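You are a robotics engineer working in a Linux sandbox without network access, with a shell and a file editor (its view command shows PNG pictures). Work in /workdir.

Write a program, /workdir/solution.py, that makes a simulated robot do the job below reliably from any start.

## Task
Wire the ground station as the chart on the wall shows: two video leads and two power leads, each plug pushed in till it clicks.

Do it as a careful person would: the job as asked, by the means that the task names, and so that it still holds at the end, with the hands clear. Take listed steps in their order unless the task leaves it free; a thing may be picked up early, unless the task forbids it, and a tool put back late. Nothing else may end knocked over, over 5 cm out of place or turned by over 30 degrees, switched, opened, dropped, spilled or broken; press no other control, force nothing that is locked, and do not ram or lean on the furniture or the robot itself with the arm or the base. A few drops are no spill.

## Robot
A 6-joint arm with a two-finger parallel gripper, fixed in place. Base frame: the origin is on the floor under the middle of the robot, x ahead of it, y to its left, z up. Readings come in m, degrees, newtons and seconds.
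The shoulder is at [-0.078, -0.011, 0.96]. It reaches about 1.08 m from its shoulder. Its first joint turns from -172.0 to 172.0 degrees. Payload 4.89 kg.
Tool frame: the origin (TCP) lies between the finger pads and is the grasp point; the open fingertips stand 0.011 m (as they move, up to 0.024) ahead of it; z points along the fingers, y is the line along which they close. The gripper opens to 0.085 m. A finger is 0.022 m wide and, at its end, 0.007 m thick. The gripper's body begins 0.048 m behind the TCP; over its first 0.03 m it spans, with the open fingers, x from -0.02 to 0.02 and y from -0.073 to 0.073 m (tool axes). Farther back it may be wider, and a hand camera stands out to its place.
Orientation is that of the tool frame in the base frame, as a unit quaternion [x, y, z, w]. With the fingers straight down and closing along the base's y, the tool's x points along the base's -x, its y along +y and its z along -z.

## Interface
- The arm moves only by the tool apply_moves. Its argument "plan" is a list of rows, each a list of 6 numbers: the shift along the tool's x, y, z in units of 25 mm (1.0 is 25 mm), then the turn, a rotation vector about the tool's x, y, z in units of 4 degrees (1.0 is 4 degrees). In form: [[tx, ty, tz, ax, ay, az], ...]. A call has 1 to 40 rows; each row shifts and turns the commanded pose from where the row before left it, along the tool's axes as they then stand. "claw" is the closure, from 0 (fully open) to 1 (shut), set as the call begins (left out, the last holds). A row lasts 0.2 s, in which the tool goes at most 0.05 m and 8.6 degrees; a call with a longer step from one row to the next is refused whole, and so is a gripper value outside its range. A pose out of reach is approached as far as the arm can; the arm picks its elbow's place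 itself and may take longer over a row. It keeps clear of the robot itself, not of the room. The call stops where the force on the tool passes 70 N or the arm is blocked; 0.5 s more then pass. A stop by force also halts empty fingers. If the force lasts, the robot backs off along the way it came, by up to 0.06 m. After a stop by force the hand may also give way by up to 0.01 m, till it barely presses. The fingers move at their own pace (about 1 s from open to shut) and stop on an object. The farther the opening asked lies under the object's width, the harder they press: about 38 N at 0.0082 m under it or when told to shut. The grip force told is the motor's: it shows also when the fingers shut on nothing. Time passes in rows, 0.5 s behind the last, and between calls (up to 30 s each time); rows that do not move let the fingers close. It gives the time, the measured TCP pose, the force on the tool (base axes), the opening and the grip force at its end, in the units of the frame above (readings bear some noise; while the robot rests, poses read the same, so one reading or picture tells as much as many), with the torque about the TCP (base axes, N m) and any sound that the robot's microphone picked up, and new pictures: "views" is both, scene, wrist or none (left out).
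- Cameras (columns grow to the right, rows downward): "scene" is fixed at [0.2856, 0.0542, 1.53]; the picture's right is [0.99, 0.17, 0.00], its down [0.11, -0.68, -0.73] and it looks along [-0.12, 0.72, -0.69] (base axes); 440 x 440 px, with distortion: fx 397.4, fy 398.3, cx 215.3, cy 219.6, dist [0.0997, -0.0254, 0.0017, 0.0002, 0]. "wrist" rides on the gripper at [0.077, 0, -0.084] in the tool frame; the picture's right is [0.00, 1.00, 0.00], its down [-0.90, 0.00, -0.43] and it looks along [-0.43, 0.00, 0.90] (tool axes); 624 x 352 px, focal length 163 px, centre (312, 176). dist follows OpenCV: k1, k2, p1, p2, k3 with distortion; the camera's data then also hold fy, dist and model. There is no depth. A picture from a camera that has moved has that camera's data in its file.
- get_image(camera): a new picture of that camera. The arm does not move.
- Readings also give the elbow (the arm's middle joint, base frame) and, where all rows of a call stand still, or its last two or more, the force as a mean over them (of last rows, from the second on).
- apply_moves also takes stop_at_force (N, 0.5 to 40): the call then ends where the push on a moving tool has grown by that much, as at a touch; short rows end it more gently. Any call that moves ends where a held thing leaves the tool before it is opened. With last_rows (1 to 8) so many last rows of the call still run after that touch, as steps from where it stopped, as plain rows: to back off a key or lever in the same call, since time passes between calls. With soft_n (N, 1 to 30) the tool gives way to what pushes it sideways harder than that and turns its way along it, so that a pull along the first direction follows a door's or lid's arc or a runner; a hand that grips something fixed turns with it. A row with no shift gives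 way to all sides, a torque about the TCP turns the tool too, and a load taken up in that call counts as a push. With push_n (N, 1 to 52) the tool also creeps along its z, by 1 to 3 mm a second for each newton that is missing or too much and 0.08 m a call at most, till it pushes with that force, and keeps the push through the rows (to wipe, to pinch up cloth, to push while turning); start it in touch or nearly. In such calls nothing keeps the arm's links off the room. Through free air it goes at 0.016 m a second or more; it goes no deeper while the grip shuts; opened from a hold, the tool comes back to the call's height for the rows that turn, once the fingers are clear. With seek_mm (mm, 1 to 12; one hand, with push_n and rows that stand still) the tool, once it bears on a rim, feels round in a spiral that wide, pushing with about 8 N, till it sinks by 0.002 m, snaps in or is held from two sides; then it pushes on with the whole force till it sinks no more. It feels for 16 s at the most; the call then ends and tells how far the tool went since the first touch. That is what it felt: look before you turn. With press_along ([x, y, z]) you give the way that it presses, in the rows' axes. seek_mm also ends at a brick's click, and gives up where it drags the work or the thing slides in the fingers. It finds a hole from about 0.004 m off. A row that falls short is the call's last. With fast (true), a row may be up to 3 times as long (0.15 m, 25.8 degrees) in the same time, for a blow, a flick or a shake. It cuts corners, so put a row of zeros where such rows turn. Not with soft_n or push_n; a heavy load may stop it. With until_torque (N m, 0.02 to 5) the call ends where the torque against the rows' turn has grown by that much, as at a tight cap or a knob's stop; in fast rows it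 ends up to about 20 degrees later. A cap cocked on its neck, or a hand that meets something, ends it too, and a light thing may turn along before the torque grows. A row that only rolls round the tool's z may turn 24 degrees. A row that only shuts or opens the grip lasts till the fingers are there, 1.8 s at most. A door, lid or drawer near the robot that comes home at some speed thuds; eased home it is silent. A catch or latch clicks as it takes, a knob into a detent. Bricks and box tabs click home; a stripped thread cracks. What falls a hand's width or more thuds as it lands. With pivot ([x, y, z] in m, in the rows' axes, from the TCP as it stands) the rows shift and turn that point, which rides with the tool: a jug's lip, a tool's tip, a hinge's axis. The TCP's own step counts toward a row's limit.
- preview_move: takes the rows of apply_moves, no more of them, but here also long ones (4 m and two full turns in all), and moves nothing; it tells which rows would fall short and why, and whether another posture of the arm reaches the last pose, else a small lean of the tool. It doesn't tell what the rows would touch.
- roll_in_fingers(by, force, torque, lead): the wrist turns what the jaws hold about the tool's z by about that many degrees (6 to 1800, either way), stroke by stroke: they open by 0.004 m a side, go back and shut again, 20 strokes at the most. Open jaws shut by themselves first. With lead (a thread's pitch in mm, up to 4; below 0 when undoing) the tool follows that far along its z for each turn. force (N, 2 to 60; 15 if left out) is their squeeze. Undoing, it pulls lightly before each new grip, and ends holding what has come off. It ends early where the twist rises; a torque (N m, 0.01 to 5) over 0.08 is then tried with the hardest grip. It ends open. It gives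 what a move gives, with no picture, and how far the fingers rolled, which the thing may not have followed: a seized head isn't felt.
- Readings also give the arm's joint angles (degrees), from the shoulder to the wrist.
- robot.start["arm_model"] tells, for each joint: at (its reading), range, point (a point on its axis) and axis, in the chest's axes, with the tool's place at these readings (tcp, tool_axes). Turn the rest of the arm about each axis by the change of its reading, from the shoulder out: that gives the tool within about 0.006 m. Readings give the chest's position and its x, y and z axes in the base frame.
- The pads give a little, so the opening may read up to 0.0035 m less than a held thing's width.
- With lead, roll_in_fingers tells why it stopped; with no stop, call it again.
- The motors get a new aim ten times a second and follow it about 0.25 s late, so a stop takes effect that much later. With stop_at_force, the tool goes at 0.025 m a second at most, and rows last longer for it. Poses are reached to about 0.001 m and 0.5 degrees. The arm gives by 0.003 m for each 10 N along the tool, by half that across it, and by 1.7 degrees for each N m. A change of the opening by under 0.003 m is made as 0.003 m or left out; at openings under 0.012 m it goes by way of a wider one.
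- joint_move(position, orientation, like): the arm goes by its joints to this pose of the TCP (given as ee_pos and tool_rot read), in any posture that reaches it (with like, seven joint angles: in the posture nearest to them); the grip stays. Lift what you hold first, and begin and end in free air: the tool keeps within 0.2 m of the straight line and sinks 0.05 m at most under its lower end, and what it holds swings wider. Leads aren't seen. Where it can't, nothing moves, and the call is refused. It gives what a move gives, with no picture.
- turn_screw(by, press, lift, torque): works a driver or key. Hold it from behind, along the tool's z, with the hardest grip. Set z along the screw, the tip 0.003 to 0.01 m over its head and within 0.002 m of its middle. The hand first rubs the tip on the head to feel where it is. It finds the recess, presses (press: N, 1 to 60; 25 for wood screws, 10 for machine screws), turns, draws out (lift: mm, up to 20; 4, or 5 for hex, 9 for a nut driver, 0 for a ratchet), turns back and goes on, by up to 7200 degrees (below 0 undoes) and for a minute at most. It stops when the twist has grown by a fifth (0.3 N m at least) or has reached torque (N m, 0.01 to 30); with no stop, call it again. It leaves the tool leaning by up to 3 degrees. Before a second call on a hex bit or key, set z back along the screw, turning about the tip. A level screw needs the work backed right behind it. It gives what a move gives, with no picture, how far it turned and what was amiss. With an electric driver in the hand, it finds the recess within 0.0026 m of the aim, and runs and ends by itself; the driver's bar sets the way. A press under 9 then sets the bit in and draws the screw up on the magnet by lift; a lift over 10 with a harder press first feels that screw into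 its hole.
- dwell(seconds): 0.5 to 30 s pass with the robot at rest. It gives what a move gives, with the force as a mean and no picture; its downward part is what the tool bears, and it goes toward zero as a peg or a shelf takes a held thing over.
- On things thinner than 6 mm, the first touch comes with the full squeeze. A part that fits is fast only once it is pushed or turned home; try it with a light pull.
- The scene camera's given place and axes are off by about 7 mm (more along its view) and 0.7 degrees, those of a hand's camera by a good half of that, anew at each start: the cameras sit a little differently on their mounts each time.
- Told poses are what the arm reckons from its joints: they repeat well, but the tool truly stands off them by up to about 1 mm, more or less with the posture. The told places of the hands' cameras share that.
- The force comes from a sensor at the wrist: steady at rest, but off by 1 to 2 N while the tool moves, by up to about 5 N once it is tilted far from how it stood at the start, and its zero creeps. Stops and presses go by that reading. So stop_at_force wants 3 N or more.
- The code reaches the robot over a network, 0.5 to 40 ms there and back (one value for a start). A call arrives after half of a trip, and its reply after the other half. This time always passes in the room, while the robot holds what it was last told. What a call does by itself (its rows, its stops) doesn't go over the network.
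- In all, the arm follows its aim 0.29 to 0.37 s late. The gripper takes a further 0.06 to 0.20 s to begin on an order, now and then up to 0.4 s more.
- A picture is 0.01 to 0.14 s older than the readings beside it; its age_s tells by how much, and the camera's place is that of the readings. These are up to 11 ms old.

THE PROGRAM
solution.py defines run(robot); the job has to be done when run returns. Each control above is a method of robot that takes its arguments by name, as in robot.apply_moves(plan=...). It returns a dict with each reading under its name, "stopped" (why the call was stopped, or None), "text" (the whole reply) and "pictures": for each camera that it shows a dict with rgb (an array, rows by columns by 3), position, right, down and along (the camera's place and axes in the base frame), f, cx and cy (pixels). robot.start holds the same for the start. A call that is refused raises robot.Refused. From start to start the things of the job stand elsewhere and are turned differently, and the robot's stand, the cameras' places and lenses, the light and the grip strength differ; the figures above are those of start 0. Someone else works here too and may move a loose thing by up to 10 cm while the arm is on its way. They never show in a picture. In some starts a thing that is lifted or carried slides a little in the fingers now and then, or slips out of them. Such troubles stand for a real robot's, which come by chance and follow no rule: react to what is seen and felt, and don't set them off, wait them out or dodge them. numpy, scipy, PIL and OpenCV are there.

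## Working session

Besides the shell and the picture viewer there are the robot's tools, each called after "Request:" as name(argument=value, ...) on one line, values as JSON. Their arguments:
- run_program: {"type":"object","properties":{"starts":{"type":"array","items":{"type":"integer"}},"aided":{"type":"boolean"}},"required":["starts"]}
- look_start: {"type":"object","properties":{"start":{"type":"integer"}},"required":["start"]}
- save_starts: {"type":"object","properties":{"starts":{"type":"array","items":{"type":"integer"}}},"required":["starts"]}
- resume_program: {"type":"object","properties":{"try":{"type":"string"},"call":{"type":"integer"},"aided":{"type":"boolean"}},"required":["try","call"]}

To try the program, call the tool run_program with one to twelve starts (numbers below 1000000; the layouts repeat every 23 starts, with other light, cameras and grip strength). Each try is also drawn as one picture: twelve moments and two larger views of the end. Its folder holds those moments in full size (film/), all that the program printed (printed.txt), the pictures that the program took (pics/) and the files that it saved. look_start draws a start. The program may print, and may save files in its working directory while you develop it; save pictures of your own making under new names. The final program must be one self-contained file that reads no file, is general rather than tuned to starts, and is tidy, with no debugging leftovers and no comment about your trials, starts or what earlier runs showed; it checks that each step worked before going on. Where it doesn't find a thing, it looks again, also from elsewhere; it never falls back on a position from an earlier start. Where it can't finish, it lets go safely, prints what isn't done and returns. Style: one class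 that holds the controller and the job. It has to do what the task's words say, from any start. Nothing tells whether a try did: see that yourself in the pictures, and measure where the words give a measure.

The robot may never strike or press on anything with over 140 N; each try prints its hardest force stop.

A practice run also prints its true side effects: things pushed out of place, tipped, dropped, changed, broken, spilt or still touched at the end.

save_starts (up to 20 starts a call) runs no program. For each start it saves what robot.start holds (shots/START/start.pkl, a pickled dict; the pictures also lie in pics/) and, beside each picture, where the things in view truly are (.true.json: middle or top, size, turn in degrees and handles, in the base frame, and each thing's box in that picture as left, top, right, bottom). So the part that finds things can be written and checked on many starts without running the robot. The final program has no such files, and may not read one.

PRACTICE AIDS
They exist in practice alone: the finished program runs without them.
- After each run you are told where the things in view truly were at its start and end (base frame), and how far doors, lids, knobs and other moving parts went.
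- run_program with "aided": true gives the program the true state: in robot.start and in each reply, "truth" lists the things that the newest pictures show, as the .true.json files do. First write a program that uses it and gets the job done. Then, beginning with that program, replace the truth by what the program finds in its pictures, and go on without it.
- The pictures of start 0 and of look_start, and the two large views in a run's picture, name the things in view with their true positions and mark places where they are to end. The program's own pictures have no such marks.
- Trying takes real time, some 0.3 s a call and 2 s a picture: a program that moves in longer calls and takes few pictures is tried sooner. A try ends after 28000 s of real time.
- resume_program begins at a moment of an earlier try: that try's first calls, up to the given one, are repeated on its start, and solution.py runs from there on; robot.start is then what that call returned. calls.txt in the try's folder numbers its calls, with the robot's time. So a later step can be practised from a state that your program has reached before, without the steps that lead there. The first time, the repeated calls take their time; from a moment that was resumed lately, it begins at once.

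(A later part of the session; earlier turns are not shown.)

```bash
cd /workdir && cat src/f_hand.py src/g_job.py; cat dev/dbg.py; cat dev/sum.sh dev/sq.sh
```

```text
    # ---- handling leads

    def overviews(self, colour):
        """Pictures of the table, first from over the lead's last known place."""
        if self.place[2] < 0.1:
            self.move(self.place * [1, 1, 0] + 0.11 * Z)
        near = np.clip(self.near.get(colour, 0.22), 0.1, 0.58)
        for place in ([near, -0.13, 0.24], [0.1, -0.11, 0.2], [0.5, -0.11, 0.2], [0.3, -0.22, 0.25]):
            yield self.look(place, 0, 0, claw=self.AJAR)

    def survey(self, colour, count):
        """The lead's loose plugs from left to right."""
        plugs = []
        for picture in self.overviews(colour):
            plugs += [plug for plug in self.loose_plugs(picture, colour) if self.is_new(plug, plugs)]
            if len(plugs) >= count:
                break
        note('SURVEY',colour,[(p*[1000,1000,1000,1,1]).round()[[0,1,3]] for p in plugs])
        if plugs:
            self.near[colour] = plugs[0][0]
        return sorted(plugs[:count], key=lambda plug: plug[0])

    def grip_pose(self, thing):
        turn = self.attitude(thing[3], self.TILT)
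        tips = thing[:3] * [1, 1, 0] - 0.002 * self.way(thing[3]) + 0.0037 * Z
        return tips - 0.024 * turn[:, 2], turn

    def in_reach(self, plug):
        """Whether the hand can take a plug without its camera or knuckles meeting the station."""
        way = self.way(plug[3])
        return abs(plug[3]) < 140 and plug[1] + max(0.02 + 0.04 * abs(way[0]), 0.04 - 0.096 * way[1]) < 0

    def hover(self, thing):
        """Brings the open fingers over a lying thing. Returns a picture of it."""
        above, turn = self.grip_pose(thing)
        if not self.move(above + 0.09 * Z, turn, claw=self.AJAR):
            raise self.Trouble("a lead lies out of reach")
        return self.look(above + 0.05 * Z, thing[3], self.TILT)

    def pick(self, colour, plug):
        """Takes a lying plug by its sides and lifts it. A close neighbour is first pushed aside."""
        offsets = itertools.chain([0], itertools.cycle([0.005, -0.005]))
        for _ in range(6):
            guess = plug
            plug, match = self.fit_plug(self.hover(guess), colour, guess, [guess[3] + 180])
            note('   close',colour,(plug*[1000,1000,1000,1,1]).round(1),round(match,2))
            if match < 0.7 or not self.in_reach(plug):
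                raise self.Trouble(f"the {colour} plug is not where it was")
            if np.linalg.norm(plug[:2] - guess[:2]) > 0.008 or self.way(plug[3]) @ self.way(guess[3]) < 0.97:
                continue
            place, turn = self.grip_pose(plug)
            place += next(offsets) * turn[:, 1]
            self.move(place + 0.02 * Z, turn, step=0.01, stop_at_force=6)
            self.move(place, turn, step=0.005, stop_at_force=6)
            if np.linalg.norm(self.place - place) < 0.003:
                if not self.grip(plug[:3]):
                    raise self.Trouble(f"the {colour} plug was not gripped")
                self.taken_from = plug
                self.carry(plug[:3] + 0.04 * Z, plug[3], step=0.015)
                return plug
            note('TROUBLE blocked',round((self.place-place)[2]*1000,1))
            if np.linalg.norm(self.place - place) > 0.017:
                break
            self.move(self.place - 0.004 * Z, step=0.001, rest=2, claw=self.SPREAD)
            self.move(self.place + 0.04 * Z)
        raise self.Trouble(f"something is in the way of the {colour} plug")

    def grip(self, middle):
        """Shuts the fingers on a plug. Returns whether they hold one."""
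        self.move(self.place, claw=1, rest=2)
        self.held = (middle - self.place) @ self.turn * [1, 0, 1]
        if not 0.0105 < self.reading["gripper_width"] < 0.015:
            self.let_go()
        return self.held is not None

    def carry(self, place, heading=0, pitch=0, **options):
        """Takes the middle of the held plug to a place. Returns whether it got there."""
        turn = self.attitude(heading, self.TILT + pitch)
        there = self.move(place - turn @ self.held, turn, **{"step": 0.02, **options})
        if self.reading["gripper_width"] < 0.009:
            self.let_go()
            raise self.Trouble("the plug slipped out of the fingers")
        return there

    def draw(self, *pose, **options):
        """Carries the held plug and its lead along, without tugging at plugs that are in."""
        if self.plugged:
            options["stop_at_force"] = 7
        if not self.carry(*pose, **options):
            self.tugged |= bool(self.plugged)
            raise self.Trouble("the lead could not be drawn along")

    @property
    def plug_place(self):
        return self.place + self.turn @ self.held

    def let_go(self, claw=AJAR):
        self.held = None
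        self.move(self.place, claw=claw, rest=2)
        self.move(self.place + 0.014 * self.turn[:, 0] * [1, 1, 0] + 0.02 * Z, step=0.01)
        self.move(self.place + 0.03 * Z)

    def lay(self, x, y, heading=0):
        self.carry([x, y, self.LYING + 0.0005], heading, step=0.005, stop_at_force=5)
        self.let_go(self.SPREAD)

    def lift_lead(self, plug, other):
        """Peels the held plug's lead off the table, so high that other loops slide off its end."""
        behind = (plug[:3] + other[:3]) / 2 - 0.08 * self.way(plug[3])
        self.draw(np.clip(behind, [0, -0.19, 0.19], [0.7, -0.08, 0.19]), plug[3] / 2)
        above = np.clip(other[:3] + 0.02 * Y, [0.02, -0.12, 0], [0.7, -0.07, 0])
        pitch = np.interp(np.linalg.norm((self.origin + self.axes @ above)[:2]), [0.55, 0.7], [10, 48])
        self.draw(above + 0.38 * Z, 0, pitch)
        self.draw(above + 0.56 * Z, 0, pitch, step=0.012, smooth=True)

    def lower_lead(self, x, other_x):
        """Lands the hanging plug and lays the lead behind it in a U."""
        self.draw([other_x, -0.07, 0.5], 0, 48, step=0.012, smooth=True)
        self.carry([other_x, -0.015, 0.437], 0, 48, step=0.008, smooth=True)
        self.carry([other_x, -0.015, 0.4], 0, 48, step=0.0015)
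        self.carry([other_x, -0.045, 0.34], 0, 35, step=0.012)
        self.carry([(x + other_x) / 2, -0.15, 0.19])
        self.carry([x, -0.125, 0.08])
        self.carry([x, -0.085, 0.03])
        self.lay(x, -0.085)

    def shift_lead(self, colour, plug, plugs, middle):
        """Lifts a lead by one of its plugs and lays it with both plugs about a place."""
        other = max(plugs, key=lambda other: np.linalg.norm(other[:2] - plug[:2]))
        side = 0.034 if (other - plug)[:3] @ self.way(plug[3] + 90) > 0 else -0.034
        self.lift_lead(self.pick(colour, plug), other)
        self.near[colour] = middle
        self.lower_lead(middle + side, middle - side)

    def take_cable(self, colour, liking):
        """Pinches the lead's cable where there is room, by a liking for places."""
        found = (self.free_cable(picture, colour, liking) for picture in self.overviews(colour))
        guess = next((cable for cable in found if cable is not None), None)
        cable = None if guess is None else self.free_cable(
            self.hover(guess), colour, lambda points: -20 * np.linalg.norm(points - guess[:3], axis=-1))
        note('CABLE',guess,cable)
        if cable is None:
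            raise self.Trouble(f"the {colour} lead was not found")
        place, turn = self.grip_pose(cable)
        self.move(place + 0.05 * Z, turn)
        self.move(place - 0.003 * Z, turn, step=0.005, stop_at_force=4)
        self.move(self.place + 0.0005 * Z, claw=1, rest=4)
        if self.reading["gripper_width"] < 0.0008:
            self.let_go()
            raise self.Trouble(f"the {colour} cable was not gripped")

    def shake_out(self, colour, plugs, middle):
        """Lifts a lead by its cable and draws it out anew, for when its plugs cannot be taken."""
        sockets = self.open_sockets(colour)
        if plugs:
            tail = plugs[0][:3] - 0.05 * self.way(plugs[0][3])
            self.take_cable(colour, lambda points: -8 * np.linalg.norm(points - tail, axis=-1))
        elif len(sockets) == 1:
            anchor = self.SOCKETS[sum(self.wiring[colour]) - sockets[0]]
            self.take_cable(colour, lambda points: 3 * np.linalg.norm(points - anchor, axis=-1))
        else:
            self.take_cable(colour, lambda points: 3 * points[..., 1])
        first = self.place, self.turn
        if len(sockets) == 1:
            middle = self.SOCKETS[sockets[0], 0] + 0.04
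            way = [(self.place + 0.09 * Z, 12), ([middle, -0.08, 0.12], 12)]
        else:
            x = max(self.place[0], 0.02)
            way = [([x, -0.12, 0.3], 20), ([x, -0.07, 0.5], 55), ([middle + 0.03, -0.06, 0.44], 55),
                   ([middle - 0.03, -0.17, 0.1], 12)]
        self.near[colour] = middle
        for place, tilt in way + [([way[-1][0][0], -0.17, 0.035], 12)]:
            if not self.move(place, self.attitude(0, tilt), step=0.01, stop_at_force=5) and self.plugged:
                self.tugged = True
                self.move(first[0] + 0.01 * Z, first[1], step=0.01, stop_at_force=7)
                break
        self.let_go()

    def insert(self, colour, socket):
        """Feels the held plug's pin into a socket, pushes it home and lets go of it."""
        mouth = self.SOCKETS[socket] - (0.014 + self.PINS[colour]) * Y - 0.0005 * Z
        self.draw(mouth - 0.05 * Y + 0.04 * Z)
        for aside, rise in ((0, 0), (0, 3), (0, -3), (2, 0), (-2, 0), (0, 6), (0, -6)):
            aim = mouth + np.array([aside, 0, rise]) / 1000
            self.carry(aim - 0.01 * Y, step=0.015)
            self.carry(aim - 0.005 * Y, rest=1, views="wrist")
            self.carry(aim + 0.009 * Y, step=0.002, stop_at_force=18)
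            note('   depth',((self.plug_place-mouth)*1000).round(1))
            if (self.plug_place - mouth)[1] > 0.003 and self.push_home():
                self.plugged.add(socket)
                self.let_go()
                return
            note('TROUBLE missed',aside,rise)
            for _ in range(2):
                self.carry(aim - 0.012 * Y, step=0.005)
        raise self.Trouble(f"the {colour} plug does not go into its socket")

    def push_home(self):
        """Pushes the held plug on, and rocks it if it wedges. Returns whether it clicked."""
        if not self.heard("snap"):
            self.carry(self.plug_place * [1, 0, 1] - 0.009 * Y, step=0.002, stop_at_force=24)
        for pitch in (-3, 0, 3, 6, 9, 12, 15, 12, 9, 6):
            if not self.heard("snap"):
                note('ROCK',pitch)
                self.carry(self.plug_place, 0, pitch, rest=4, push_n=28, press_along=(Y @ self.turn).tolist())
        return self.heard("snap")

    def press_again(self, socket):
        """Feels for a plug in a socket and pushes it to its stop. Returns whether one was there."""
        place = self.SOCKETS[socket] + [0, -0.031, 0.02]
        self.plugged.discard(socket)
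        self.move(place + 0.07 * Z, self.attitude(0, self.TILT), claw=self.AJAR)
        self.move(place, step=0.005, stop_at_force=6)
        if self.grip(place - 0.02 * Z):
            self.move(self.place + 0.025 * Y, step=0.002, stop_at_force=28)
            if self.reading["gripper_width"] > 0.009:
                self.plugged.add(socket)
            self.let_go()
        note('PRESS',socket,socket in self.plugged)
        return socket in self.plugged

    # ---- the job

    def put_back(self):
        """Lays a plug that is still in the fingers where it was taken from."""
        if self.held is not None:
            with contextlib.suppress(self.Trouble):
                self.carry(self.taken_from[:3] + 0.06 * Z, self.taken_from[3], stop_at_force=7)
                self.lay(*self.plug_place[:2], self.taken_from[3])

    def open_sockets(self, colour):
        return [socket for socket in self.wiring[colour] if socket not in self.plugged]

    def lies_ready(self, plugs, low, high):
        return (len(plugs) == 2 and plugs[1][0] - plugs[0][0] > 0.015
                and all(low < plug[0] < high and -0.22 < plug[1] and abs(plug[3]) < 60 and self.in_reach(plug)
                        for plug in plugs))

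    def attend(self, colour, middle, low, high, connect):
        """Gets a lead to lie in an open U between two places and, if asked, plugs it in."""
        failures = 0
        for _ in range(12):
            sockets = self.open_sockets(colour)
            if not sockets:
                return
            try:
                plugs = self.survey(colour, len(sockets))
                if len(plugs) < len(sockets) and connect and any(map(self.press_again, sockets)):
                    continue
                handy = [plug for plug in plugs if self.in_reach(plug)]
                ready = len(sockets) == 1 or self.lies_ready(plugs, low, high)
                if ready and not connect:
                    return
                if not handy or failures >= 3:
                    failures = 0
                    self.shake_out(colour, plugs, middle)
                elif ready and (failures < 2 or len(sockets) == 1):
                    far = self.pick(colour, handy[0])[0] - self.SOCKETS[sockets[0], 0] > 0.36
                    self.insert(colour, sockets[-1] if far else sockets[0])
                else:
                    self.shift_lead(colour, handy[(failures + ready) % len(handy)], plugs, middle)
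                failures = 0
            except self.Trouble as trouble:
                note('TROUBLE',trouble)
                failures += 1
                self.put_back()

    def check_sockets(self):
        """Goes over the plugs that do not show in their sockets, or over all after a tug."""
        doubtful = self.plugged - (set() if self.tugged else self.filled_sockets())
        self.tugged = False
        for socket in sorted(doubtful):
            self.press_again(socket)

    def wire(self):
        """Sorts the leads along the table, then plugs in the video leads and the power leads."""
        first, second, third, fourth = sorted(self.wiring, key=lambda colour: (-self.PINS[colour], self.wiring[colour]))
        for colour, *places in ((third, 0.545, 0.46, 0.62), (second, 0.3, 0.2, 0.4),
                                (fourth, 0.652, 0.57, 0.72), (first, 0.11, 0.02, 0.2)):
            self.attend(colour, *places, connect=False)
        for _ in range(3):
            for colour, *places in ((first, 0.11, 0.02, 0.2), (second, 0.3, 0.18, 0.44),
                                    (third, 0.5, 0.43, 0.62), (fourth, 0.54, 0.43, 0.72)):
                self.attend(colour, *places, connect=True)
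            self.check_sockets()
            if len(self.plugged) == len(self.SOCKETS):
                return

    def run(self):
        try:
            self.find_station()
            self.read_chart()
            self.wire()
        except (self.Trouble, self.robot.Refused) as trouble:
            print("Stopped:", trouble)
            self.put_back()
        self.move(self.place * [1, 1, 0] + max(self.place[2], 0.25) * Z, claw=0)
        undone = [colour for colour in self.PINS if colour not in self.wiring or self.open_sockets(colour)]
        print("Not plugged in: the " + ", ".join(undone) + " lead" if undone else "All eight plugs are in.")


import pickle, time
def note(*a):
    with open('trace.txt','a') as f: print(*a,file=f)
class Tap:
    """development wrapper: records each call"""
    def __init__(s, r): s.r=r; s.start=r.start; s.Refused=r.Refused; s.log=[('start',{},dict(r.start))]; s.w=None; s.tag=''
    def __getattr__(s, name):
        def f(**kw):
            o=getattr(s.r,name)(**kw); d=dict(o); w=s.w
            d['frame']=(w.origin.copy(),w.axes.copy(),w.mount.copy()); d['tag']=s.tag
            s.log.append((name,kw,d))
            if 'ee_pos' in o:
                p=(np.array(o['ee_pos'])-w.origin)@w.axes*1000; R=w.axes.T@Rotation.from_quat(o['tool_rot']).as_matrix()
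                note('  #%d %s t=%.0f p=%s hd=%.1f tilt=%.1f F=%s w=%.1f %s %s %s %s'%(len(s.log)-1,name[:5],o['clock'],np.round(p,1),np.degrees(np.arctan2(-R[1,1],-R[0,1])),np.degrees(np.arcsin(np.clip(-R[2,0],-1,1))),np.round(np.array(o['force'])@w.axes,1),o['gripper_width']*1000,
                      {k:v for k,v in kw.items() if k!='plan'},len(kw.get('plan',[])),o['stopped'] or '',o.get('heard','')))
            if o.get('pictures') and 'truth' in o and w.held is not None and 'ee_pos' in o:
                P=[x for x in o['truth'] if 'plug' in x['name']]
                if P:
                    x=min(P,key=lambda x:np.linalg.norm(np.array(x['centre'])-o['ee_pos'])); c=(np.array(x['centre'])-w.origin)@w.axes
                    note('      truth',x['name'],(c*1000).round(1),'inhand',((c-p/1000)@R*1000).round(1),'held',(w.held*1000).round(1),x.get('yaw'),x.get('tilt'),x.get('foot_top_z'))
                    for x2 in P:
                        if x2['name']==x['name'] and x2 is not x: note('      other',((np.array(x2['centre'])-w.origin)@w.axes*1000).round(),round((x2['yaw']-np.degrees(np.arctan2(w.axes[1,0],w.axes[0,0]))+90+180)%360-180),x2.get('tilt'))
            return o
        return f
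    def save(s): pickle.dump(s.log,open('log.pkl','wb'))
np.set_printoptions(suppress=True,linewidth=200)
for r in "$@"; do echo "== ${r##*/}: $(grep -E "TROUBLE|SHORT|CABLE|FAULT|PRESS|ROCK| pop" $r/trace.txt | sed -E 's/TROUBLE the plug slipped out of the fingers/slip/; s/FAULT drop at/DROP/; s/plugged /n/; s/CABLE.*/CABLE/; s/^ *#([0-9]+).* pop.*/POP@\1/; s/TROUBLE //; s/ +/ /g; s/\.( |\])/\1/g' | tr '\n' ';')"; done
for r in "$@"; do grep SURVEY $r/trace.txt | sed -E 's/array//g; s/[ ()]//g; s/\.//g; s/SURVEY//; s/(y|w|r|g)[a-z]+/\1/; s/\]\]/ /; s/\[\[//; s/\],\[/|/g' | tr -d '\n'; echo; done
```

View /workdir/v/a.png

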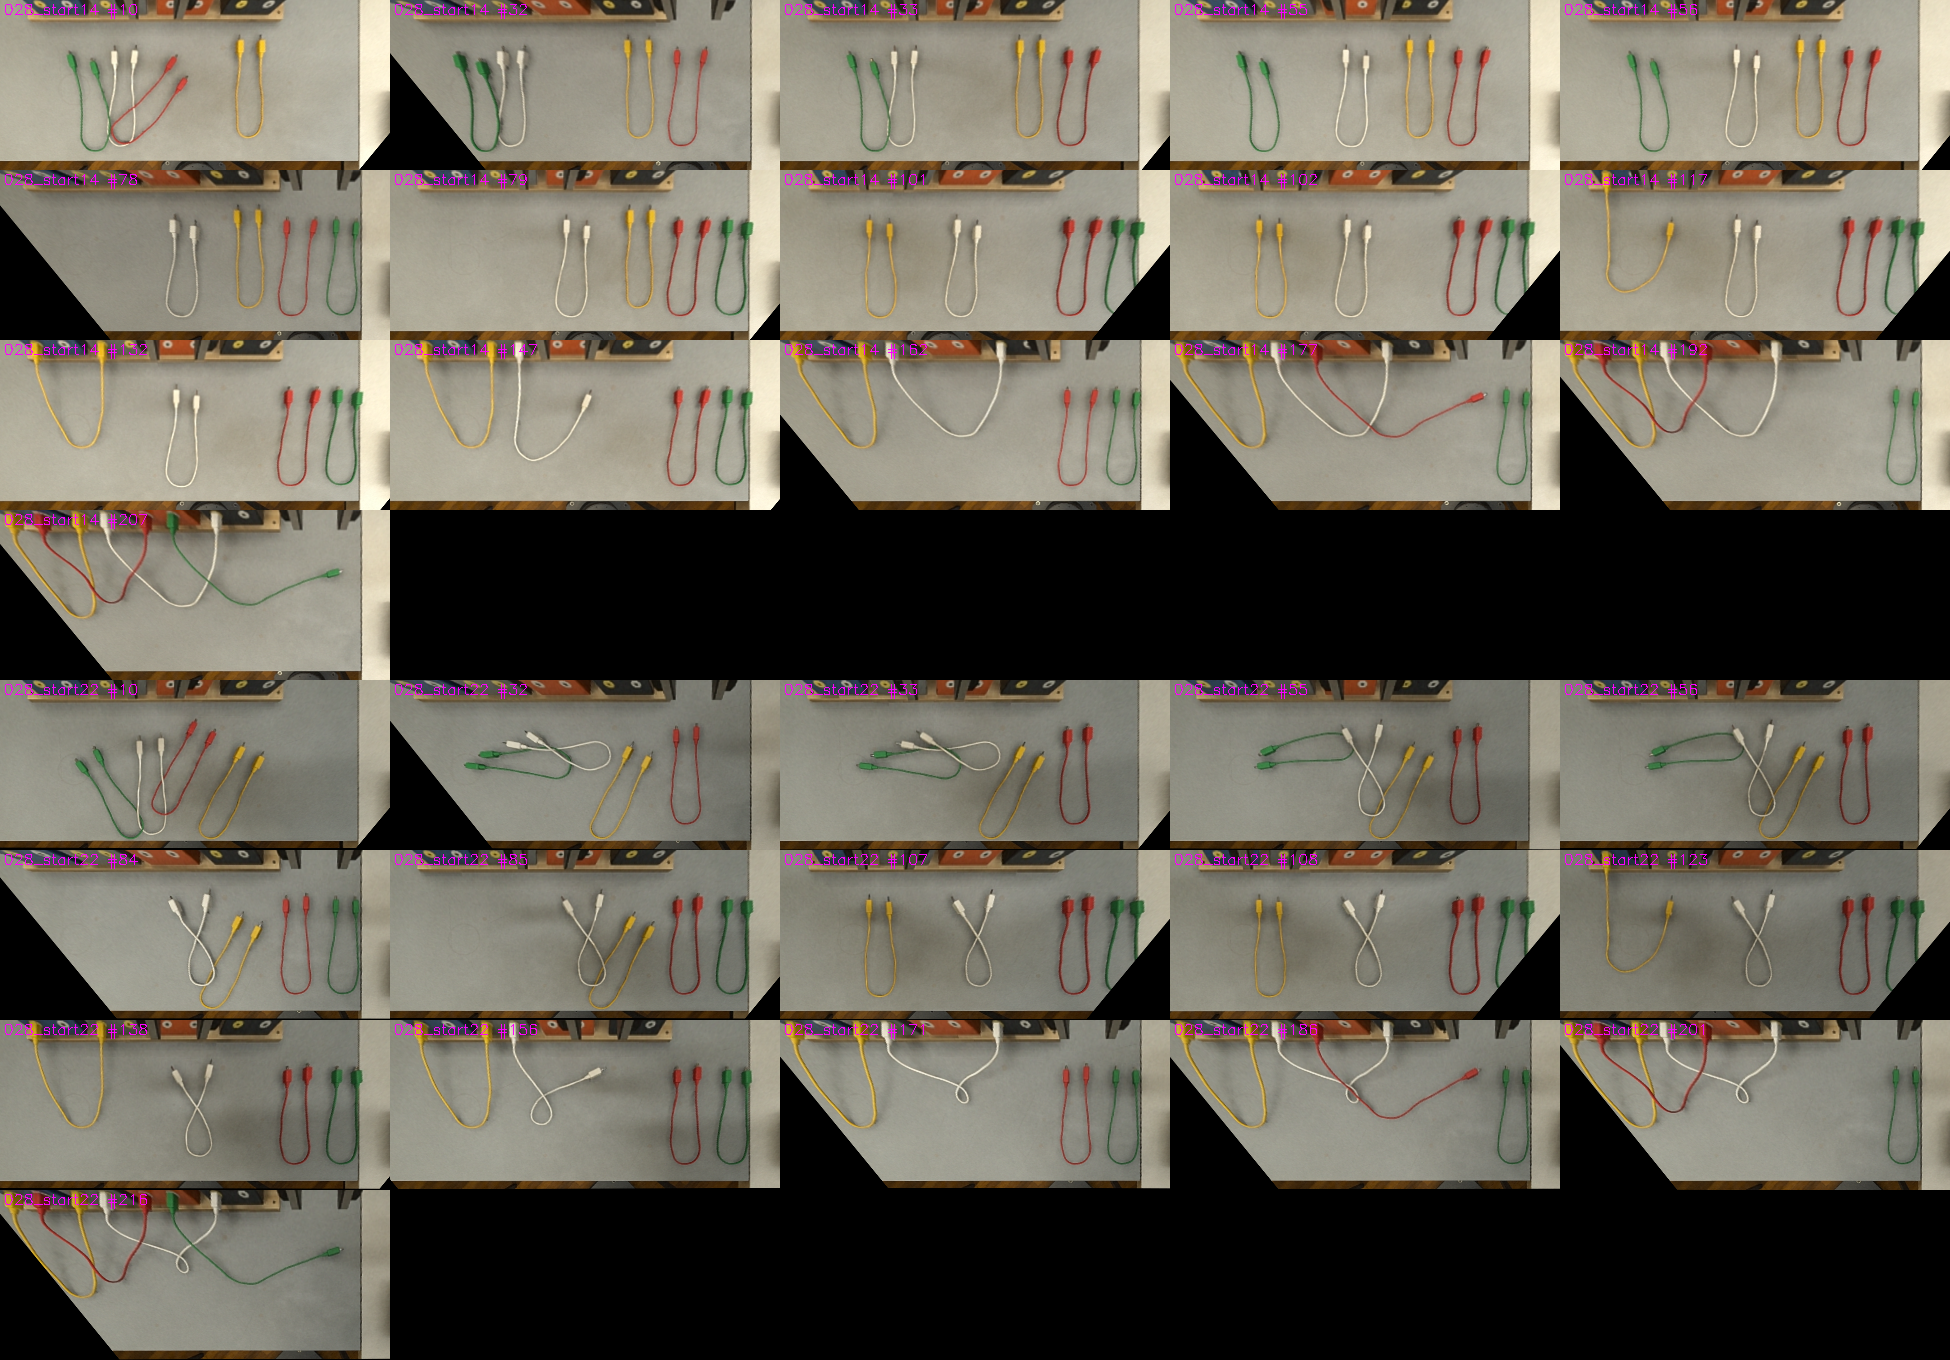

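Request:
run_program(starts=[112,113,114,115,116,117,118,119,120,121,122,123])

```text
start 112: the program ran to its end; ended at 489 s after 224 calls; force stops 0; side effects: none; picture: runs/029_start112/film.png
truly, at the start (base frame, m): yellow video lead middle [0.348, 0.402, 0.743]; yellow video plug middle [0.4, 0.509, 0.746], turned -37.0 degrees; yellow video plug middle [0.437, 0.481, 0.746], turned -37.0 degrees; white video lead middle [0.154, 0.547, 0.744]; white video plug middle [0.2, 0.646, 0.746], turned -38.0 degrees; white video plug middle [0.243, 0.636, 0.747], turned -38.0 degrees; red power lead middle [0.214, 0.559, 0.743]; red power plug middle [0.305, 0.633, 0.746], turned -63.0 degrees; red power plug middle [0.325, 0.592, 0.746], turned -63.0 degrees; green power lead middle [0.125, 0.632, 0.743]; green power plug middle [0.133, 0.748, 0.746], turned -14.0 degrees; green power plug middle [0.177, 0.735, 0.746], turned -16.0 degrees
truly, at the end (base frame, m): yellow video lead middle [0.153, 0.69, 0.763]; yellow video plug middle [0.188, 0.812, 0.786], turned -45.0 degrees; yellow video plug middle [0.277, 0.723, 0.786], turned -45.0 degrees; white video lead middle [0.33, 0.557, 0.766]; white video plug middle [0.313, 0.687, 0.786], turned 135.0 degrees; white video plug middle [0.46, 0.54, 0.786], turned 135.0 degrees; red power lead middle [0.231, 0.641, 0.772]; red power plug middle [0.363, 0.633, 0.787], turned -45.0 degrees; red power plug middle [0.223, 0.773, 0.786], turned -45.0 degrees; green power lead middle [0.371, 0.473, 0.763]; green power plug middle [0.4, 0.597, 0.786], turned -45.0 degrees; green power plug middle [0.495, 0.501, 0.786], turned -45.0 degrees
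truly, parts that move: brown carton left top flap turns from 90 (shut) to 0 (open) degrees: 0 at the start, 0 to 0 on the way, 0 at the end
All eight plugs are in.

start 113: the program ran to its end; ended at 469 s after 224 calls; force stops 0; side effects: none; picture: runs/029_start113/film.png
truly, at the start (base frame, m): yellow video lead middle [0.427, 0.378, 0.743]; yellow video plug middle [0.465, 0.491, 0.746], turned -30.0 degrees; yellow video plug middle [0.505, 0.468, 0.746], turned -30.0 degrees; white video lead middle [0.157, 0.603, 0.744]; white video plug middle [0.24, 0.685, 0.746], turned -54.0 degrees; white video plug middle [0.268, 0.648, 0.746], turned -58.0 degrees; red power lead middle [0.293, 0.54, 0.743]; red power plug middle [0.338, 0.648, 0.746], turned -34.0 degrees; red power plug middle [0.376, 0.622, 0.746], turned -34.0 degrees; green power lead middle [0.095, 0.625, 0.744]; green power plug middle [0.139, 0.734, 0.746], turned -32.0 degrees; green power plug middle [0.177, 0.707, 0.746], turned -36.0 degrees
truly, at the end (base frame, m): yellow video lead middle [0.188, 0.725, 0.763]; yellow video plug middle [0.223, 0.847, 0.786], turned -45.0 degrees; yellow video plug middle [0.312, 0.759, 0.786], turned -45.0 degrees; white video lead middle [0.35, 0.577, 0.762]; white video plug middle [0.349, 0.722, 0.786], turned -45.0 degrees; white video plug middle [0.496, 0.575, 0.786], turned -45.0 degrees; red power lead middle [0.265, 0.675, 0.773]; red power plug middle [0.399, 0.669, 0.786], turned -45.0 degrees; red power plug middle [0.259, 0.809, 0.786], turned -45.0 degrees; green power lead middle [0.407, 0.508, 0.763]; green power plug middle [0.435, 0.632, 0.786], turned -45.0 degrees; green power plug middle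 [0.531, 0.536, 0.786], turned -45.0 degrees
All eight plugs are in.

start 114: the program ran to its end; ended at 490 s after 227 calls; force stops 0; side effects: none; picture: runs/029_start114/film.png
truly, at the start (base frame, m): yellow video lead middle [0.33, 0.427, 0.743]; yellow video plug middle [0.434, 0.485, 0.746], turned -72.0 degrees; yellow video plug middle [0.449, 0.441, 0.746], turned -72.0 degrees; white video lead middle [0.227, 0.549, 0.744]; white video plug middle [0.289, 0.648, 0.746], turned -44.0 degrees; white video plug middle [0.326, 0.619, 0.747], turned -44.0 degrees; red power lead middle [0.294, 0.54, 0.744]; red power plug middle [0.397, 0.596, 0.746], turned -72.0 degrees; red power plug middle [0.411, 0.552, 0.746], turned -72.0 degrees; green power lead middle [0.164, 0.591, 0.744]; green power plug middle [0.168, 0.705, 0.746], turned -7.0 degrees; green power plug middle [0.211, 0.697, 0.746], turned -19.0 degrees
truly, at the end (base frame, m): yellow video lead middle [0.188, 0.725, 0.764]; yellow video plug middle [0.223, 0.847, 0.786], turned -45.0 degrees; yellow video plug middle [0.312, 0.759, 0.786], turned -45.0 degrees; white video lead middle [0.367, 0.593, 0.765]; white video plug middle [0.349, 0.722, 0.786], turned 135.0 degrees; white video plug middle [0.496, 0.575, 0.786], turned 135.0 degrees; red power lead middle [0.267, 0.677, 0.772]; red power plug middle [0.398, 0.669, 0.787], turned -45.0 degrees; red power plug middle [0.259, 0.809, 0.786], turned -45.0 degrees; green power lead middle [0.407, 0.508, 0.763]; green power plug middle [0.435, 0.632, 0.786], turned -45.0 degrees; green power plug middle [0.531, 0.536, 0.786], turned -45.0 degrees
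truly, parts that move: brown carton left top flap turns from 90 (shut) to 0 (open) degrees: 0 at the start, 0 to 0 on the way, 0 at the end
All eight plugs are in.

start 115: the program ran to its end; ended at 498 s after 225 calls; force stops 0; side effects: none; picture: runs/029_start115/film.png
truly, at the start (base frame, m): yellow video lead middle [0.272, 0.506, 0.743]; yellow video plug middle [0.332, 0.609, 0.746], turned -41.0 degrees; yellow video plug middle [0.366, 0.579, 0.746], turned -41.0 degrees; white video lead middle [0.042, 0.734, 0.743]; white video plug middle [0.15, 0.783, 0.746], turned -77.0 degrees; white video plug middle [0.16, 0.738, 0.746], turned -77.0 degrees; red power lead middle [0.114, 0.629, 0.743]; red power plug middle [0.222, 0.675, 0.746], turned -78.0 degrees; red power plug middle [0.231, 0.63, 0.746], turned -78.0 degrees; green power lead middle [-0.048, 0.815, 0.743]; green power plug middle [0.046, 0.883, 0.746], turned -66.0 degrees; green power plug middle [0.065, 0.841, 0.746], turned -66.0 degrees
truly, at the end (base frame, m): yellow video lead middle [0.082, 0.76, 0.763]; yellow video plug middle [0.117, 0.882, 0.786], turned -45.0 degrees; yellow video plug middle [0.206, 0.794, 0.786], turned -45.0 degrees; white video lead middle [0.244, 0.612, 0.762]; white video plug middle [0.243, 0.757, 0.786], turned -45.0 degrees; white video plug middle [0.39, 0.61, 0.786], turned -45.0 degrees; red power lead middle [0.159, 0.711, 0.773]; red power plug middle [0.292, 0.704, 0.786], turned -45.0 degrees; red power plug middle [0.153, 0.844, 0.786], turned -45.0 degrees; green power lead middle [0.3, 0.543, 0.763]; green power plug middle [0.329, 0.667, 0.786], turned -45.0 degrees; green power plug middle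 [0.425, 0.572, 0.786], turned -45.0 degrees
All eight plugs are in.

start 116: the program ran to its end; ended at 487 s after 224 calls; force stops 0; side effects: none; picture: runs/029_start116/film.png
truly, at the start (base frame, m): yellow video lead middle [0.246, 0.452, 0.744]; yellow video plug middle [0.358, 0.496, 0.746], turned -80.0 degrees; yellow video plug middle [0.363, 0.45, 0.746], turned -79.0 degrees; white video lead middle [0.146, 0.588, 0.743]; white video plug middle [0.166, 0.705, 0.746], turned -21.0 degrees; white video plug middle [0.209, 0.689, 0.746], turned -21.0 degrees; red power lead middle [0.178, 0.455, 0.743]; red power plug middle [0.19, 0.573, 0.746], turned -17.0 degrees; red power plug middle [0.232, 0.556, 0.747], turned -17.0 degrees; green power lead middle [0.044, 0.646, 0.743]; green power plug middle [0.079, 0.757, 0.746], turned -29.0 degrees; green power plug middle [0.119, 0.735, 0.746], turned -29.0 degrees
truly, at the end (base frame, m): yellow video lead middle [0.117, 0.725, 0.763]; yellow video plug middle [0.153, 0.847, 0.786], turned -45.0 degrees; yellow video plug middle [0.241, 0.759, 0.786], turned -45.0 degrees; white video lead middle [0.279, 0.577, 0.762]; white video plug middle [0.278, 0.722, 0.786], turned -45.0 degrees; white video plug middle [0.425, 0.575, 0.786], turned -45.0 degrees; red power lead middle [0.194, 0.675, 0.773]; red power plug middle [0.328, 0.669, 0.786], turned -45.0 degrees; red power plug middle [0.188, 0.809, 0.786], turned -45.0 degrees; green power lead middle [0.336, 0.508, 0.763]; green power plug middle [0.365, 0.632, 0.786], turned -45.0 degrees; green power plug middle [0.46, 0.536, 0.786], turned -45.0 degrees
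All eight plugs are in.

start 117: the program ran to its end; ended at 487 s after 224 calls; force stops 0; side effects: none; picture: runs/029_start117/film.png
truly, at the start (base frame, m): yellow video lead middle [0.247, 0.397, 0.743]; yellow video plug middle [0.301, 0.502, 0.746], turned -38.0 degrees; yellow video plug middle [0.337, 0.474, 0.746], turned -38.0 degrees; white video lead middle [0.079, 0.643, 0.743]; white video plug middle [0.149, 0.738, 0.746], turned -47.0 degrees; white video plug middle [0.18, 0.704, 0.746], turned -47.0 degrees; red power lead middle [0.189, 0.591, 0.743]; red power plug middle [0.246, 0.693, 0.746], turned -40.0 degrees; red power plug middle [0.281, 0.663, 0.746], turned -40.0 degrees; green power lead middle [-0.044, 0.711, 0.743]; green power plug middle [0.052, 0.776, 0.746], turned -67.0 degrees; green power plug middle [0.07, 0.733, 0.746], turned -67.0 degrees
truly, at the end (base frame, m): yellow video lead middle [0.082, 0.761, 0.763]; yellow video plug middle [0.117, 0.882, 0.786], turned -45.0 degrees; yellow video plug middle [0.206, 0.794, 0.786], turned -45.0 degrees; white video lead middle [0.244, 0.612, 0.762]; white video plug middle [0.243, 0.757, 0.786], turned -45.0 degrees; white video plug middle [0.39, 0.61, 0.786], turned -45.0 degrees; red power lead middle [0.159, 0.71, 0.772]; red power plug middle [0.292, 0.704, 0.786], turned -45.0 degrees; red power plug middle [0.153, 0.844, 0.786], turned -45.0 degrees; green power lead middle [0.3, 0.543, 0.763]; green power plug middle [0.329, 0.667, 0.786], turned -45.0 degrees; green power plug middle [0.425, 0.572, 0.786], turned -45.0 degrees
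All eight plugs are in.

start 118: the program ran to its end; ended at 491 s after 224 calls; force stops 0; side effects: none; picture: runs/029_start118/film.png
truly, at the start (base frame, m): yellow video lead middle [0.229, 0.404, 0.743]; yellow video plug middle [0.289, 0.507, 0.746], turned -42.0 degrees; yellow video plug middle [0.324, 0.476, 0.746], turned -42.0 degrees; white video lead middle [0.136, 0.594, 0.743]; white video plug middle [0.181, 0.703, 0.746], turned -33.0 degrees; white video plug middle [0.219, 0.678, 0.746], turned -33.0 degrees; red power lead middle [0.174, 0.528, 0.743]; red power plug middle [0.24, 0.624, 0.746], turned -46.0 degrees; red power plug middle [0.272, 0.59, 0.746], turned -46.0 degrees; green power lead middle [-0.042, 0.806, 0.743]; green power plug middle [0.052, 0.874, 0.746], turned -66.0 degrees; green power plug middle [0.071, 0.832, 0.746], turned -66.0 degrees
truly, at the end (base frame, m): yellow video lead middle [0.082, 0.761, 0.764]; yellow video plug middle [0.117, 0.882, 0.786], turned -45.0 degrees; yellow video plug middle [0.206, 0.794, 0.786], turned -45.0 degrees; white video lead middle [0.244, 0.612, 0.762]; white video plug middle [0.243, 0.757, 0.786], turned -45.0 degrees; white video plug middle [0.39, 0.61, 0.786], turned -45.0 degrees; red power lead middle [0.159, 0.711, 0.773]; red power plug middle [0.293, 0.704, 0.786], turned -45.0 degrees; red power plug middle [0.153, 0.844, 0.786], turned -45.0 degrees; green power lead middle [0.301, 0.543, 0.763]; green power plug middle [0.329, 0.667, 0.786], turned -45.0 degrees; green power plug middle [0.425, 0.572, 0.786], turned -45.0 degrees
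truly, parts that move: brown carton left top flap turns from 90 (shut) to 0 (open) degrees: 0 at the start, 0 to 0 on the way, 0 at the end
All eight plugs are in.

start 119: the program ran to its end; ended at 481 s after 224 calls; force stops 0; side effects: none; picture: runs/029_start119/film.png
truly, at the start (base frame, m): yellow video lead middle [0.197, 0.5, 0.743]; yellow video plug middle [0.296, 0.565, 0.746], turned -68.0 degrees; yellow video plug middle [0.314, 0.522, 0.746], turned -68.0 degrees; white video lead middle [0.11, 0.652, 0.743]; white video plug middle [0.162, 0.759, 0.746], turned -37.0 degrees; white video plug middle [0.198, 0.732, 0.746], turned -37.0 degrees; red power lead middle [0.132, 0.566, 0.743]; red power plug middle [0.205, 0.658, 0.746], turned -50.0 degrees; red power plug middle [0.234, 0.623, 0.746], turned -50.0 degrees; green power lead middle [-0.007, 0.756, 0.743]; green power plug middle [0.091, 0.819, 0.746], turned -69.0 degrees; green power plug middle [0.108, 0.776, 0.746], turned -69.0 degrees
truly, at the end (base frame, m): yellow video lead middle [0.082, 0.76, 0.763]; yellow video plug middle [0.117, 0.882, 0.786], turned -45.0 degrees; yellow video plug middle [0.206, 0.794, 0.786], turned -45.0 degrees; white video lead middle [0.244, 0.612, 0.762]; white video plug middle [0.243, 0.757, 0.786], turned -45.0 degrees; white video plug middle [0.39, 0.61, 0.786], turned -45.0 degrees; red power lead middle [0.159, 0.711, 0.773]; red power plug middle [0.293, 0.704, 0.786], turned -45.0 degrees; red power plug middle [0.153, 0.844, 0.786], turned -45.0 degrees; green power lead middle [0.3, 0.544, 0.763]; green power plug middle [0.329, 0.667, 0.786], turned -45.0 degrees; green power plug middle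 [0.425, 0.572, 0.786], turned -45.0 degrees
truly, parts that move: brown carton left top flap turns from 90 (shut) to 0 (open) degrees: 0 at the start, 0 to 0 on the way, 0 at the end
All eight plugs are in.

start 120: the program ran to its end; ended at 480 s after 224 calls; force stops 0; side effects: none; picture: runs/029_start120/film.png
truly, at the start (base frame, m): yellow video lead middle [0.33, 0.492, 0.744]; yellow video plug middle [0.435, 0.552, 0.746], turned -72.0 degrees; yellow video plug middle [0.447, 0.506, 0.746], turned -71.0 degrees; white video lead middle [0.236, 0.638, 0.743]; white video plug middle [0.279, 0.748, 0.746], turned -32.0 degrees; white video plug middle [0.318, 0.724, 0.746], turned -32.0 degrees; red power lead middle [0.367, 0.553, 0.743]; red power plug middle [0.389, 0.668, 0.746], turned -25.0 degrees; red power plug middle [0.431, 0.65, 0.746], turned -22.0 degrees; green power lead middle [0.067, 0.771, 0.743]; green power plug middle [0.145, 0.857, 0.746], turned -54.0 degrees; green power plug middle [0.172, 0.819, 0.746], turned -54.0 degrees
truly, at the end (base frame, m): yellow video lead middle [0.188, 0.796, 0.764]; yellow video plug middle [0.223, 0.918, 0.786], turned -45.0 degrees; yellow video plug middle [0.312, 0.829, 0.786], turned -45.0 degrees; white video lead middle [0.35, 0.648, 0.762]; white video plug middle [0.349, 0.793, 0.786], turned -45.0 degrees; white video plug middle [0.496, 0.646, 0.786], turned -45.0 degrees; red power lead middle [0.265, 0.746, 0.773]; red power plug middle [0.399, 0.739, 0.786], turned -45.0 degrees; red power plug middle [0.259, 0.879, 0.786], turned -45.0 degrees; green power lead middle [0.406, 0.579, 0.762]; green power plug middle [0.435, 0.702, 0.785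], turned -45.0 degrees; green power plug middle [0.531, 0.607, 0.786], turned -45.0 degrees
All eight plugs are in.

start 121: the program ran to its end; ended at 485 s after 224 calls; force stops 0; side effects: none; picture: runs/029_start121/film.png
truly, at the start (base frame, m): yellow video lead middle [0.352, 0.437, 0.743]; yellow video plug middle [0.426, 0.531, 0.746], turned -46.0 degrees; yellow video plug middle [0.454, 0.496, 0.746], turned -55.0 degrees; white video lead middle [0.138, 0.631, 0.743]; white video plug middle [0.237, 0.697, 0.746], turned -67.0 degrees; white video plug middle [0.254, 0.655, 0.746], turned -67.0 degrees; red power lead middle [0.302, 0.503, 0.743]; red power plug middle [0.33, 0.617, 0.746], turned -24.0 degrees; red power plug middle [0.372, 0.596, 0.746], turned -27.0 degrees; green power lead middle [0.045, 0.725, 0.743]; green power plug middle [0.13, 0.805, 0.746], turned -58.0 degrees; green power plug middle [0.154, 0.767, 0.746], turned -58.0 degrees; address label middle [0.578, 0.125, 0.815], turned -45.0 degrees; label feeder middle [0.605, 0.152, 0.777], turned -45.0 degrees
truly, at the end (base frame, m): yellow video lead middle [0.153, 0.76, 0.764]; yellow video plug middle [0.188, 0.882, 0.786], turned -45.0 degrees; yellow video plug middle [0.276, 0.794, 0.786], turned -45.0 degrees; white video lead middle [0.315, 0.612, 0.762]; white video plug middle [0.313, 0.757, 0.786], turned -45.0 degrees; white video plug middle [0.46, 0.61, 0.786], turned -45.0 degrees; red power lead middle [0.23, 0.711, 0.773]; red power plug middle [0.363, 0.704, 0.786], turned -45.0 degrees; red power plug middle [0.223, 0.844, 0.786], turned -45.0 degrees; green power lead middle [0.371, 0.543, 0.763]; green power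 plug middle [0.4, 0.667, 0.786], turned -45.0 degrees; green power plug middle [0.495, 0.572, 0.786], turned -45.0 degrees
All eight plugs are in.

start 122: the program ran to its end; ended at 495 s after 226 calls; force stops 0; side effects: none; picture: runs/029_start122/film.png
truly, at the start (base frame, m): yellow video lead middle [0.355, 0.404, 0.743]; yellow video plug middle [0.374, 0.521, 0.746], turned -20.0 degrees; yellow video plug middle [0.417, 0.506, 0.746], turned -20.0 degrees; white video lead middle [0.2, 0.593, 0.743]; white video plug middle [0.247, 0.701, 0.746], turned -35.0 degrees; white video plug middle [0.285, 0.675, 0.746], turned -35.0 degrees; red power lead middle [0.308, 0.54, 0.743]; red power plug middle [0.364, 0.642, 0.746], turned -40.0 degrees; red power plug middle [0.399, 0.613, 0.746], turned -40.0 degrees; green power lead middle [0.08, 0.754, 0.743]; green power plug middle [0.112, 0.865, 0.746], turned -28.0 degrees; green power plug middle [0.153, 0.844, 0.746], turned -28.0 degrees
truly, at the end (base frame, m): yellow video lead middle [0.154, 0.759, 0.763]; yellow video plug middle [0.188, 0.882, 0.786], turned -45.0 degrees; yellow video plug middle [0.276, 0.794, 0.786], turned -45.0 degrees; white video lead middle [0.315, 0.612, 0.762]; white video plug middle [0.313, 0.757, 0.786], turned -45.0 degrees; white video plug middle [0.46, 0.61, 0.786], turned -45.0 degrees; red power lead middle [0.23, 0.711, 0.773]; red power plug middle [0.363, 0.704, 0.786], turned -45.0 degrees; red power plug middle [0.223, 0.844, 0.786], turned -45.0 degrees; green power lead middle [0.371, 0.543, 0.763]; green power plug middle [0.4, 0.667, 0.786], turned -45.0 degrees; green power plug middle [0.496, 0.572, 0.786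], turned -45.0 degrees
truly, parts that move: brown carton left top flap turns from 90 (shut) to 0 (open) degrees: 0 at the start, 0 to 0 on the way, 0 at the end
All eight plugs are in.

start 123: the program ran to its end; ended at 476 s after 226 calls; force stops 0; side effects: none; picture: runs/029_start123/film.png
truly, at the start (base frame, m): yellow video lead middle [0.23, 0.346, 0.744]; yellow video plug middle [0.312, 0.432, 0.746], turned -53.0 degrees; yellow video plug middle [0.339, 0.394, 0.746], turned -57.0 degrees; white video lead middle [0.056, 0.623, 0.743]; white video plug middle [0.15, 0.695, 0.746], turned -64.0 degrees; white video plug middle [0.17, 0.654, 0.746], turned -64.0 degrees; red power lead middle [0.199, 0.413, 0.743]; red power plug middle [0.197, 0.53, 0.746], turned -11.0 degrees; red power plug middle [0.242, 0.521, 0.746], turned -11.0 degrees; green power lead middle [-0.018, 0.662, 0.743]; green power plug middle [0.041, 0.762, 0.746], turned -42.0 degrees; green power plug middle [0.076, 0.731, 0.746], turned -42.0 degrees; address label middle [0.507, 0.054, 0.815], turned -45.0 degrees; label feeder middle [0.534, 0.081, 0.777], turned -45.0 degrees
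truly, at the end (base frame, m): yellow video lead middle [0.082, 0.691, 0.762]; yellow video plug middle [0.117, 0.812, 0.786], turned -45.0 degrees; yellow video plug middle [0.206, 0.723, 0.786], turned -45.0 degrees; white video lead middle [0.244, 0.542, 0.762]; white video plug middle [0.243, 0.687, 0.786], turned -45.0 degrees; white video plug middle [0.39, 0.54, 0.786], turned -45.0 degrees; red power lead middle [0.159, 0.639, 0.772]; red power plug middle [0.292, 0.633, 0.786], turned -45.0 degrees; red power plug middle [0.153, 0.773, 0.786], turned -45.0 degrees; green power lead middle [0.3, 0.473, 0.763]; green power plug middle [0.329, 0.597, 0.786], turned -45.0 degrees; green power plug middle [0.425, 0.501, 0.786], turned -45.0 degrees
truly, parts that move: brown carton left top flap turns from 90 (shut) to 0 (open) degrees: 0 at the start, 0 to 0 on the way, 0 at the end
All eight plugs are in.
```

```bash
cd /workdir && cp -r src dev/src_029 && sh dev/sum.sh runs/029_* ; sh dev/sq.sh runs/029_*
```

```text
== 029_start112: 
== 029_start113: 
== 029_start114: ROCK -3;ROCK 0;ROCK 3;
== 029_start115: ROCK -3;
== 029_start116: 
== 029_start117: 
== 029_start118: 
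== 029_start119: 
== 029_start120: 
== 029_start121: 
== 029_start122: ROCK -3;ROCK 0;
== 029_start123:  SHORT [-196 -62 -51];ROCK -3;ROCK 0;
r253,-70,-18|209,-56,-17 r562,-84,-13|510,-85,-2 w121,-123,90|149,-106,60 w334,-65,-11|266,-85,20 g45,-74,31|4,-96,33 g618,-85,-1|663,-91,-5 y366,-78,7|412,-71,6 y138,-94,-15|76,-85,-1 y75,-84,-1|138,-94,-15 y139,-94,-19 w334,-65,-10|266,-85,21 w324,-68,-57 r562,-84,-13|510,-85,-2 r550,-85,-67 g663,-90,-5|618,-85,-1 g611,-99,-75 
r222,-70,11|267,-62,10 r510,-85,-2|570,-90,-14 w171,-122,-12|125,-116,-7 w310,-101,-1|265,-86,1 g27,-147,78|69,-117,93 g619,-85,-1|665,-90,-5 y465,-83,15|425,-95,13 y120,-99,-1|76,-86,-0 y120,-99,-1|77,-85,-0 y121,-97,-13 w310,-101,-1|265,-86,2 w310,-98,-19 r510,-84,-7|570,-90,-14 r555,-91,-69 g618,-85,-1|665,-90,-6 g610,-100,-75 
r301,-66,-27|342,-88,-28 r511,-85,-1|556,-84,-6 w160,-103,76|204,-90,56 w339,-77,-13|274,-85,28 g98,-147,98|100,-114,102 g619,-86,-1|663,-91,-3 y447,-141,-29|405,-120,-28 y120,-101,-1|76,-86,0 y120,-102,-1|76,-86,0 y121,-99,-15 w273,-87,29|339,-77,-13 w331,-79,-64 r557,-84,-7|511,-86,-1 r545,-85,-64 g619,-87,-1|663,-92,-2 g611,-100,-74 
r259,-109,-33|220,-84,-32 r567,-92,-13|509,-84,-1 w129,-84,-29|89,-59,-28 w308,-100,-1|264,-84,-1 g-10,-78,-18|-53,-61,-17 g617,-84,-1|667,-90,-7 y346,-54,3|392,-51,2 y75,-86,-1|138,-95,-15 y138,-95,-15|75,-85,-1 y138,-95,-19 w264,-84,0|308,-100,-1 w309,-97,-23 r509,-85,-0|567,-92,-13 r553,-93,-69 g617,-85,-1|667,-90,-7 g610,-101,-75 
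r220,-180,28|263,-161,27 r512,-86,-1|564,-90,-7 w153,-86,25|110,-104,25 w315,-97,-3|267,-85,-1 g55,-115,18|10,-128,19 g620,-86,-2|667,-91,-6 y414,-137,-79|387,-106,-76 y120,-83,3|77,-86,-1 y120,-82,3|77,-86,-1 y121,-81,-7 w293,-104,-21|262,-86,-23 w293,-104,-22 r512,-86,-1|565,-89,-7 r552,-90,-67 g620,-85,-1|667,-90,-7 g611,-100,-75 
r225,-54,5|271,-50,4 r572,-88,-14|511,-85,-2 w170,-95,-2|123,-93,1 w265,-83,1|310,-96,-3 g71,-151,-21|28,-133,-20 g617,-85,-1|665,-91,-7 y400,-153,6|446,-147,5 y74,-85,0|118,-98,-2 y118,-98,-2|75,-85,-0 y120,-95,-11 w266,-84,0|311,-96,-4 w311,-94,-22 r571,-88,-14|510,-85,-1 r556,-90,-69 g618,-84,-1|665,-91,-6 g610,-101,-75 
r270,-108,-1|317,-109,-2 r555,-98,-2|510,-85,1 w217,-86,11|172,-96,12 w310,-99,-4|266,-84,0 g-41,-63,-18|2,-80,-19 g618,-85,-1|662,-91,-4 y436,-156,1|390,-158,2 y119,-82,1|75,-85,-1 y119,-83,1|75,-86,-0 y120,-82,-6 w309,-99,-4|265,-84,1 w310,-96,-23 r554,-99,-1|510,-85,0 r544,-97,-67 g618,-85,-1|662,-91,-4 g610,-100,-75 
r266,-113,-5|220,-109,-4 r509,-86,-3|569,-90,-14 w163,-63,9|117,-70,10 w265,-86,-0|308,-95,1 g24,-75,-21|67,-94,-22 g617,-86,-2|662,-93,-6 y351,-112,-23|394,-130,-24 y137,-96,-14|74,-86,-1 y137,-96,-14|74,-86,-1 y138,-95,-19 w265,-85,-5|308,-95,-4|628,-119,174 w308,-93,-20|626,-107,9 r510,-85,-3|569,-90,-14 r554,-91,-69 g618,-87,-2|662,-93,-6 g610,-103,-76 
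r294,-70,19|337,-52,21 r554,-97,-3|510,-86,-1 w204,-84,12|159,-94,13 w266,-85,-0|310,-98,-4 g32,-118,-7|-14,-110,-6 g618,-85,-1|662,-92,-3 y450,-147,-29|409,-124,-25 y120,-104,-1|76,-86,0 y120,-104,-1|76,-85,1 y121,-102,-16 w267,-84,-1|310,-98,-3|630,-113,6 w311,-96,-23 r555,-97,-3|511,-85,-1 r544,-95,-66 g619,-85,-1|663,-91,-3 g611,-100,-76 
r333,-84,16|289,-99,20 r556,-98,-2|512,-84,0 w207,-128,-22|164,-110,-20 w266,-85,0|311,-102,-3 g11,-107,-10|56,-117,-11 g663,-93,-3|619,-85,-1 y419,-95,-2|464,-100,-12 y77,-86,-1|142,-100,-15 y142,-100,-15|77,-86,-1 y142,-99,-21 w266,-85,-0|311,-102,-3 w312,-99,-25 r556,-98,-1|512,-85,0 r546,-96,-66 g663,-93,-3|619,-85,-1 g611,-101,-75 
r295,-56,4|341,-52,4 r555,-98,-2|511,-85,-0 w215,-92,10|170,-100,11 w266,-86,-0|311,-100,-3 g1,-63,19|-43,-77,21 g663,-92,-3|619,-85,-1 y389,-138,24|431,-118,22 y122,-92,-10|76,-85,-1 y121,-92,-9|76,-85,-1 y122,-91,-8 w312,-101,-4|266,-86,-1 w312,-97,-23 r511,-86,-5|555,-98,-3 r545,-97,-67 g663,-92,-3|619,-85,-1 g609,-101,-76 
r256,-155,34|295,-129,33 r572,-85,-16|510,-85,-3 w147,-88,-17|103,-73,-15 w308,-100,-2|265,-84,-1 g25,-99,5|-21,-101,6 g618,-85,-1|662,-93,-5 y453,-152,-14|407,-146,-9 y139,-91,-13|74,-84,-1 y139,-90,-13|74,-84,-1 y140,-90,-16 w265,-84,-0|309,-99,-2 w309,-96,-22 r572,-85,-15|509,-85,-2 r555,-87,-69 g618,-85,-1|662,-93,-4 g609,-102,-76 
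```

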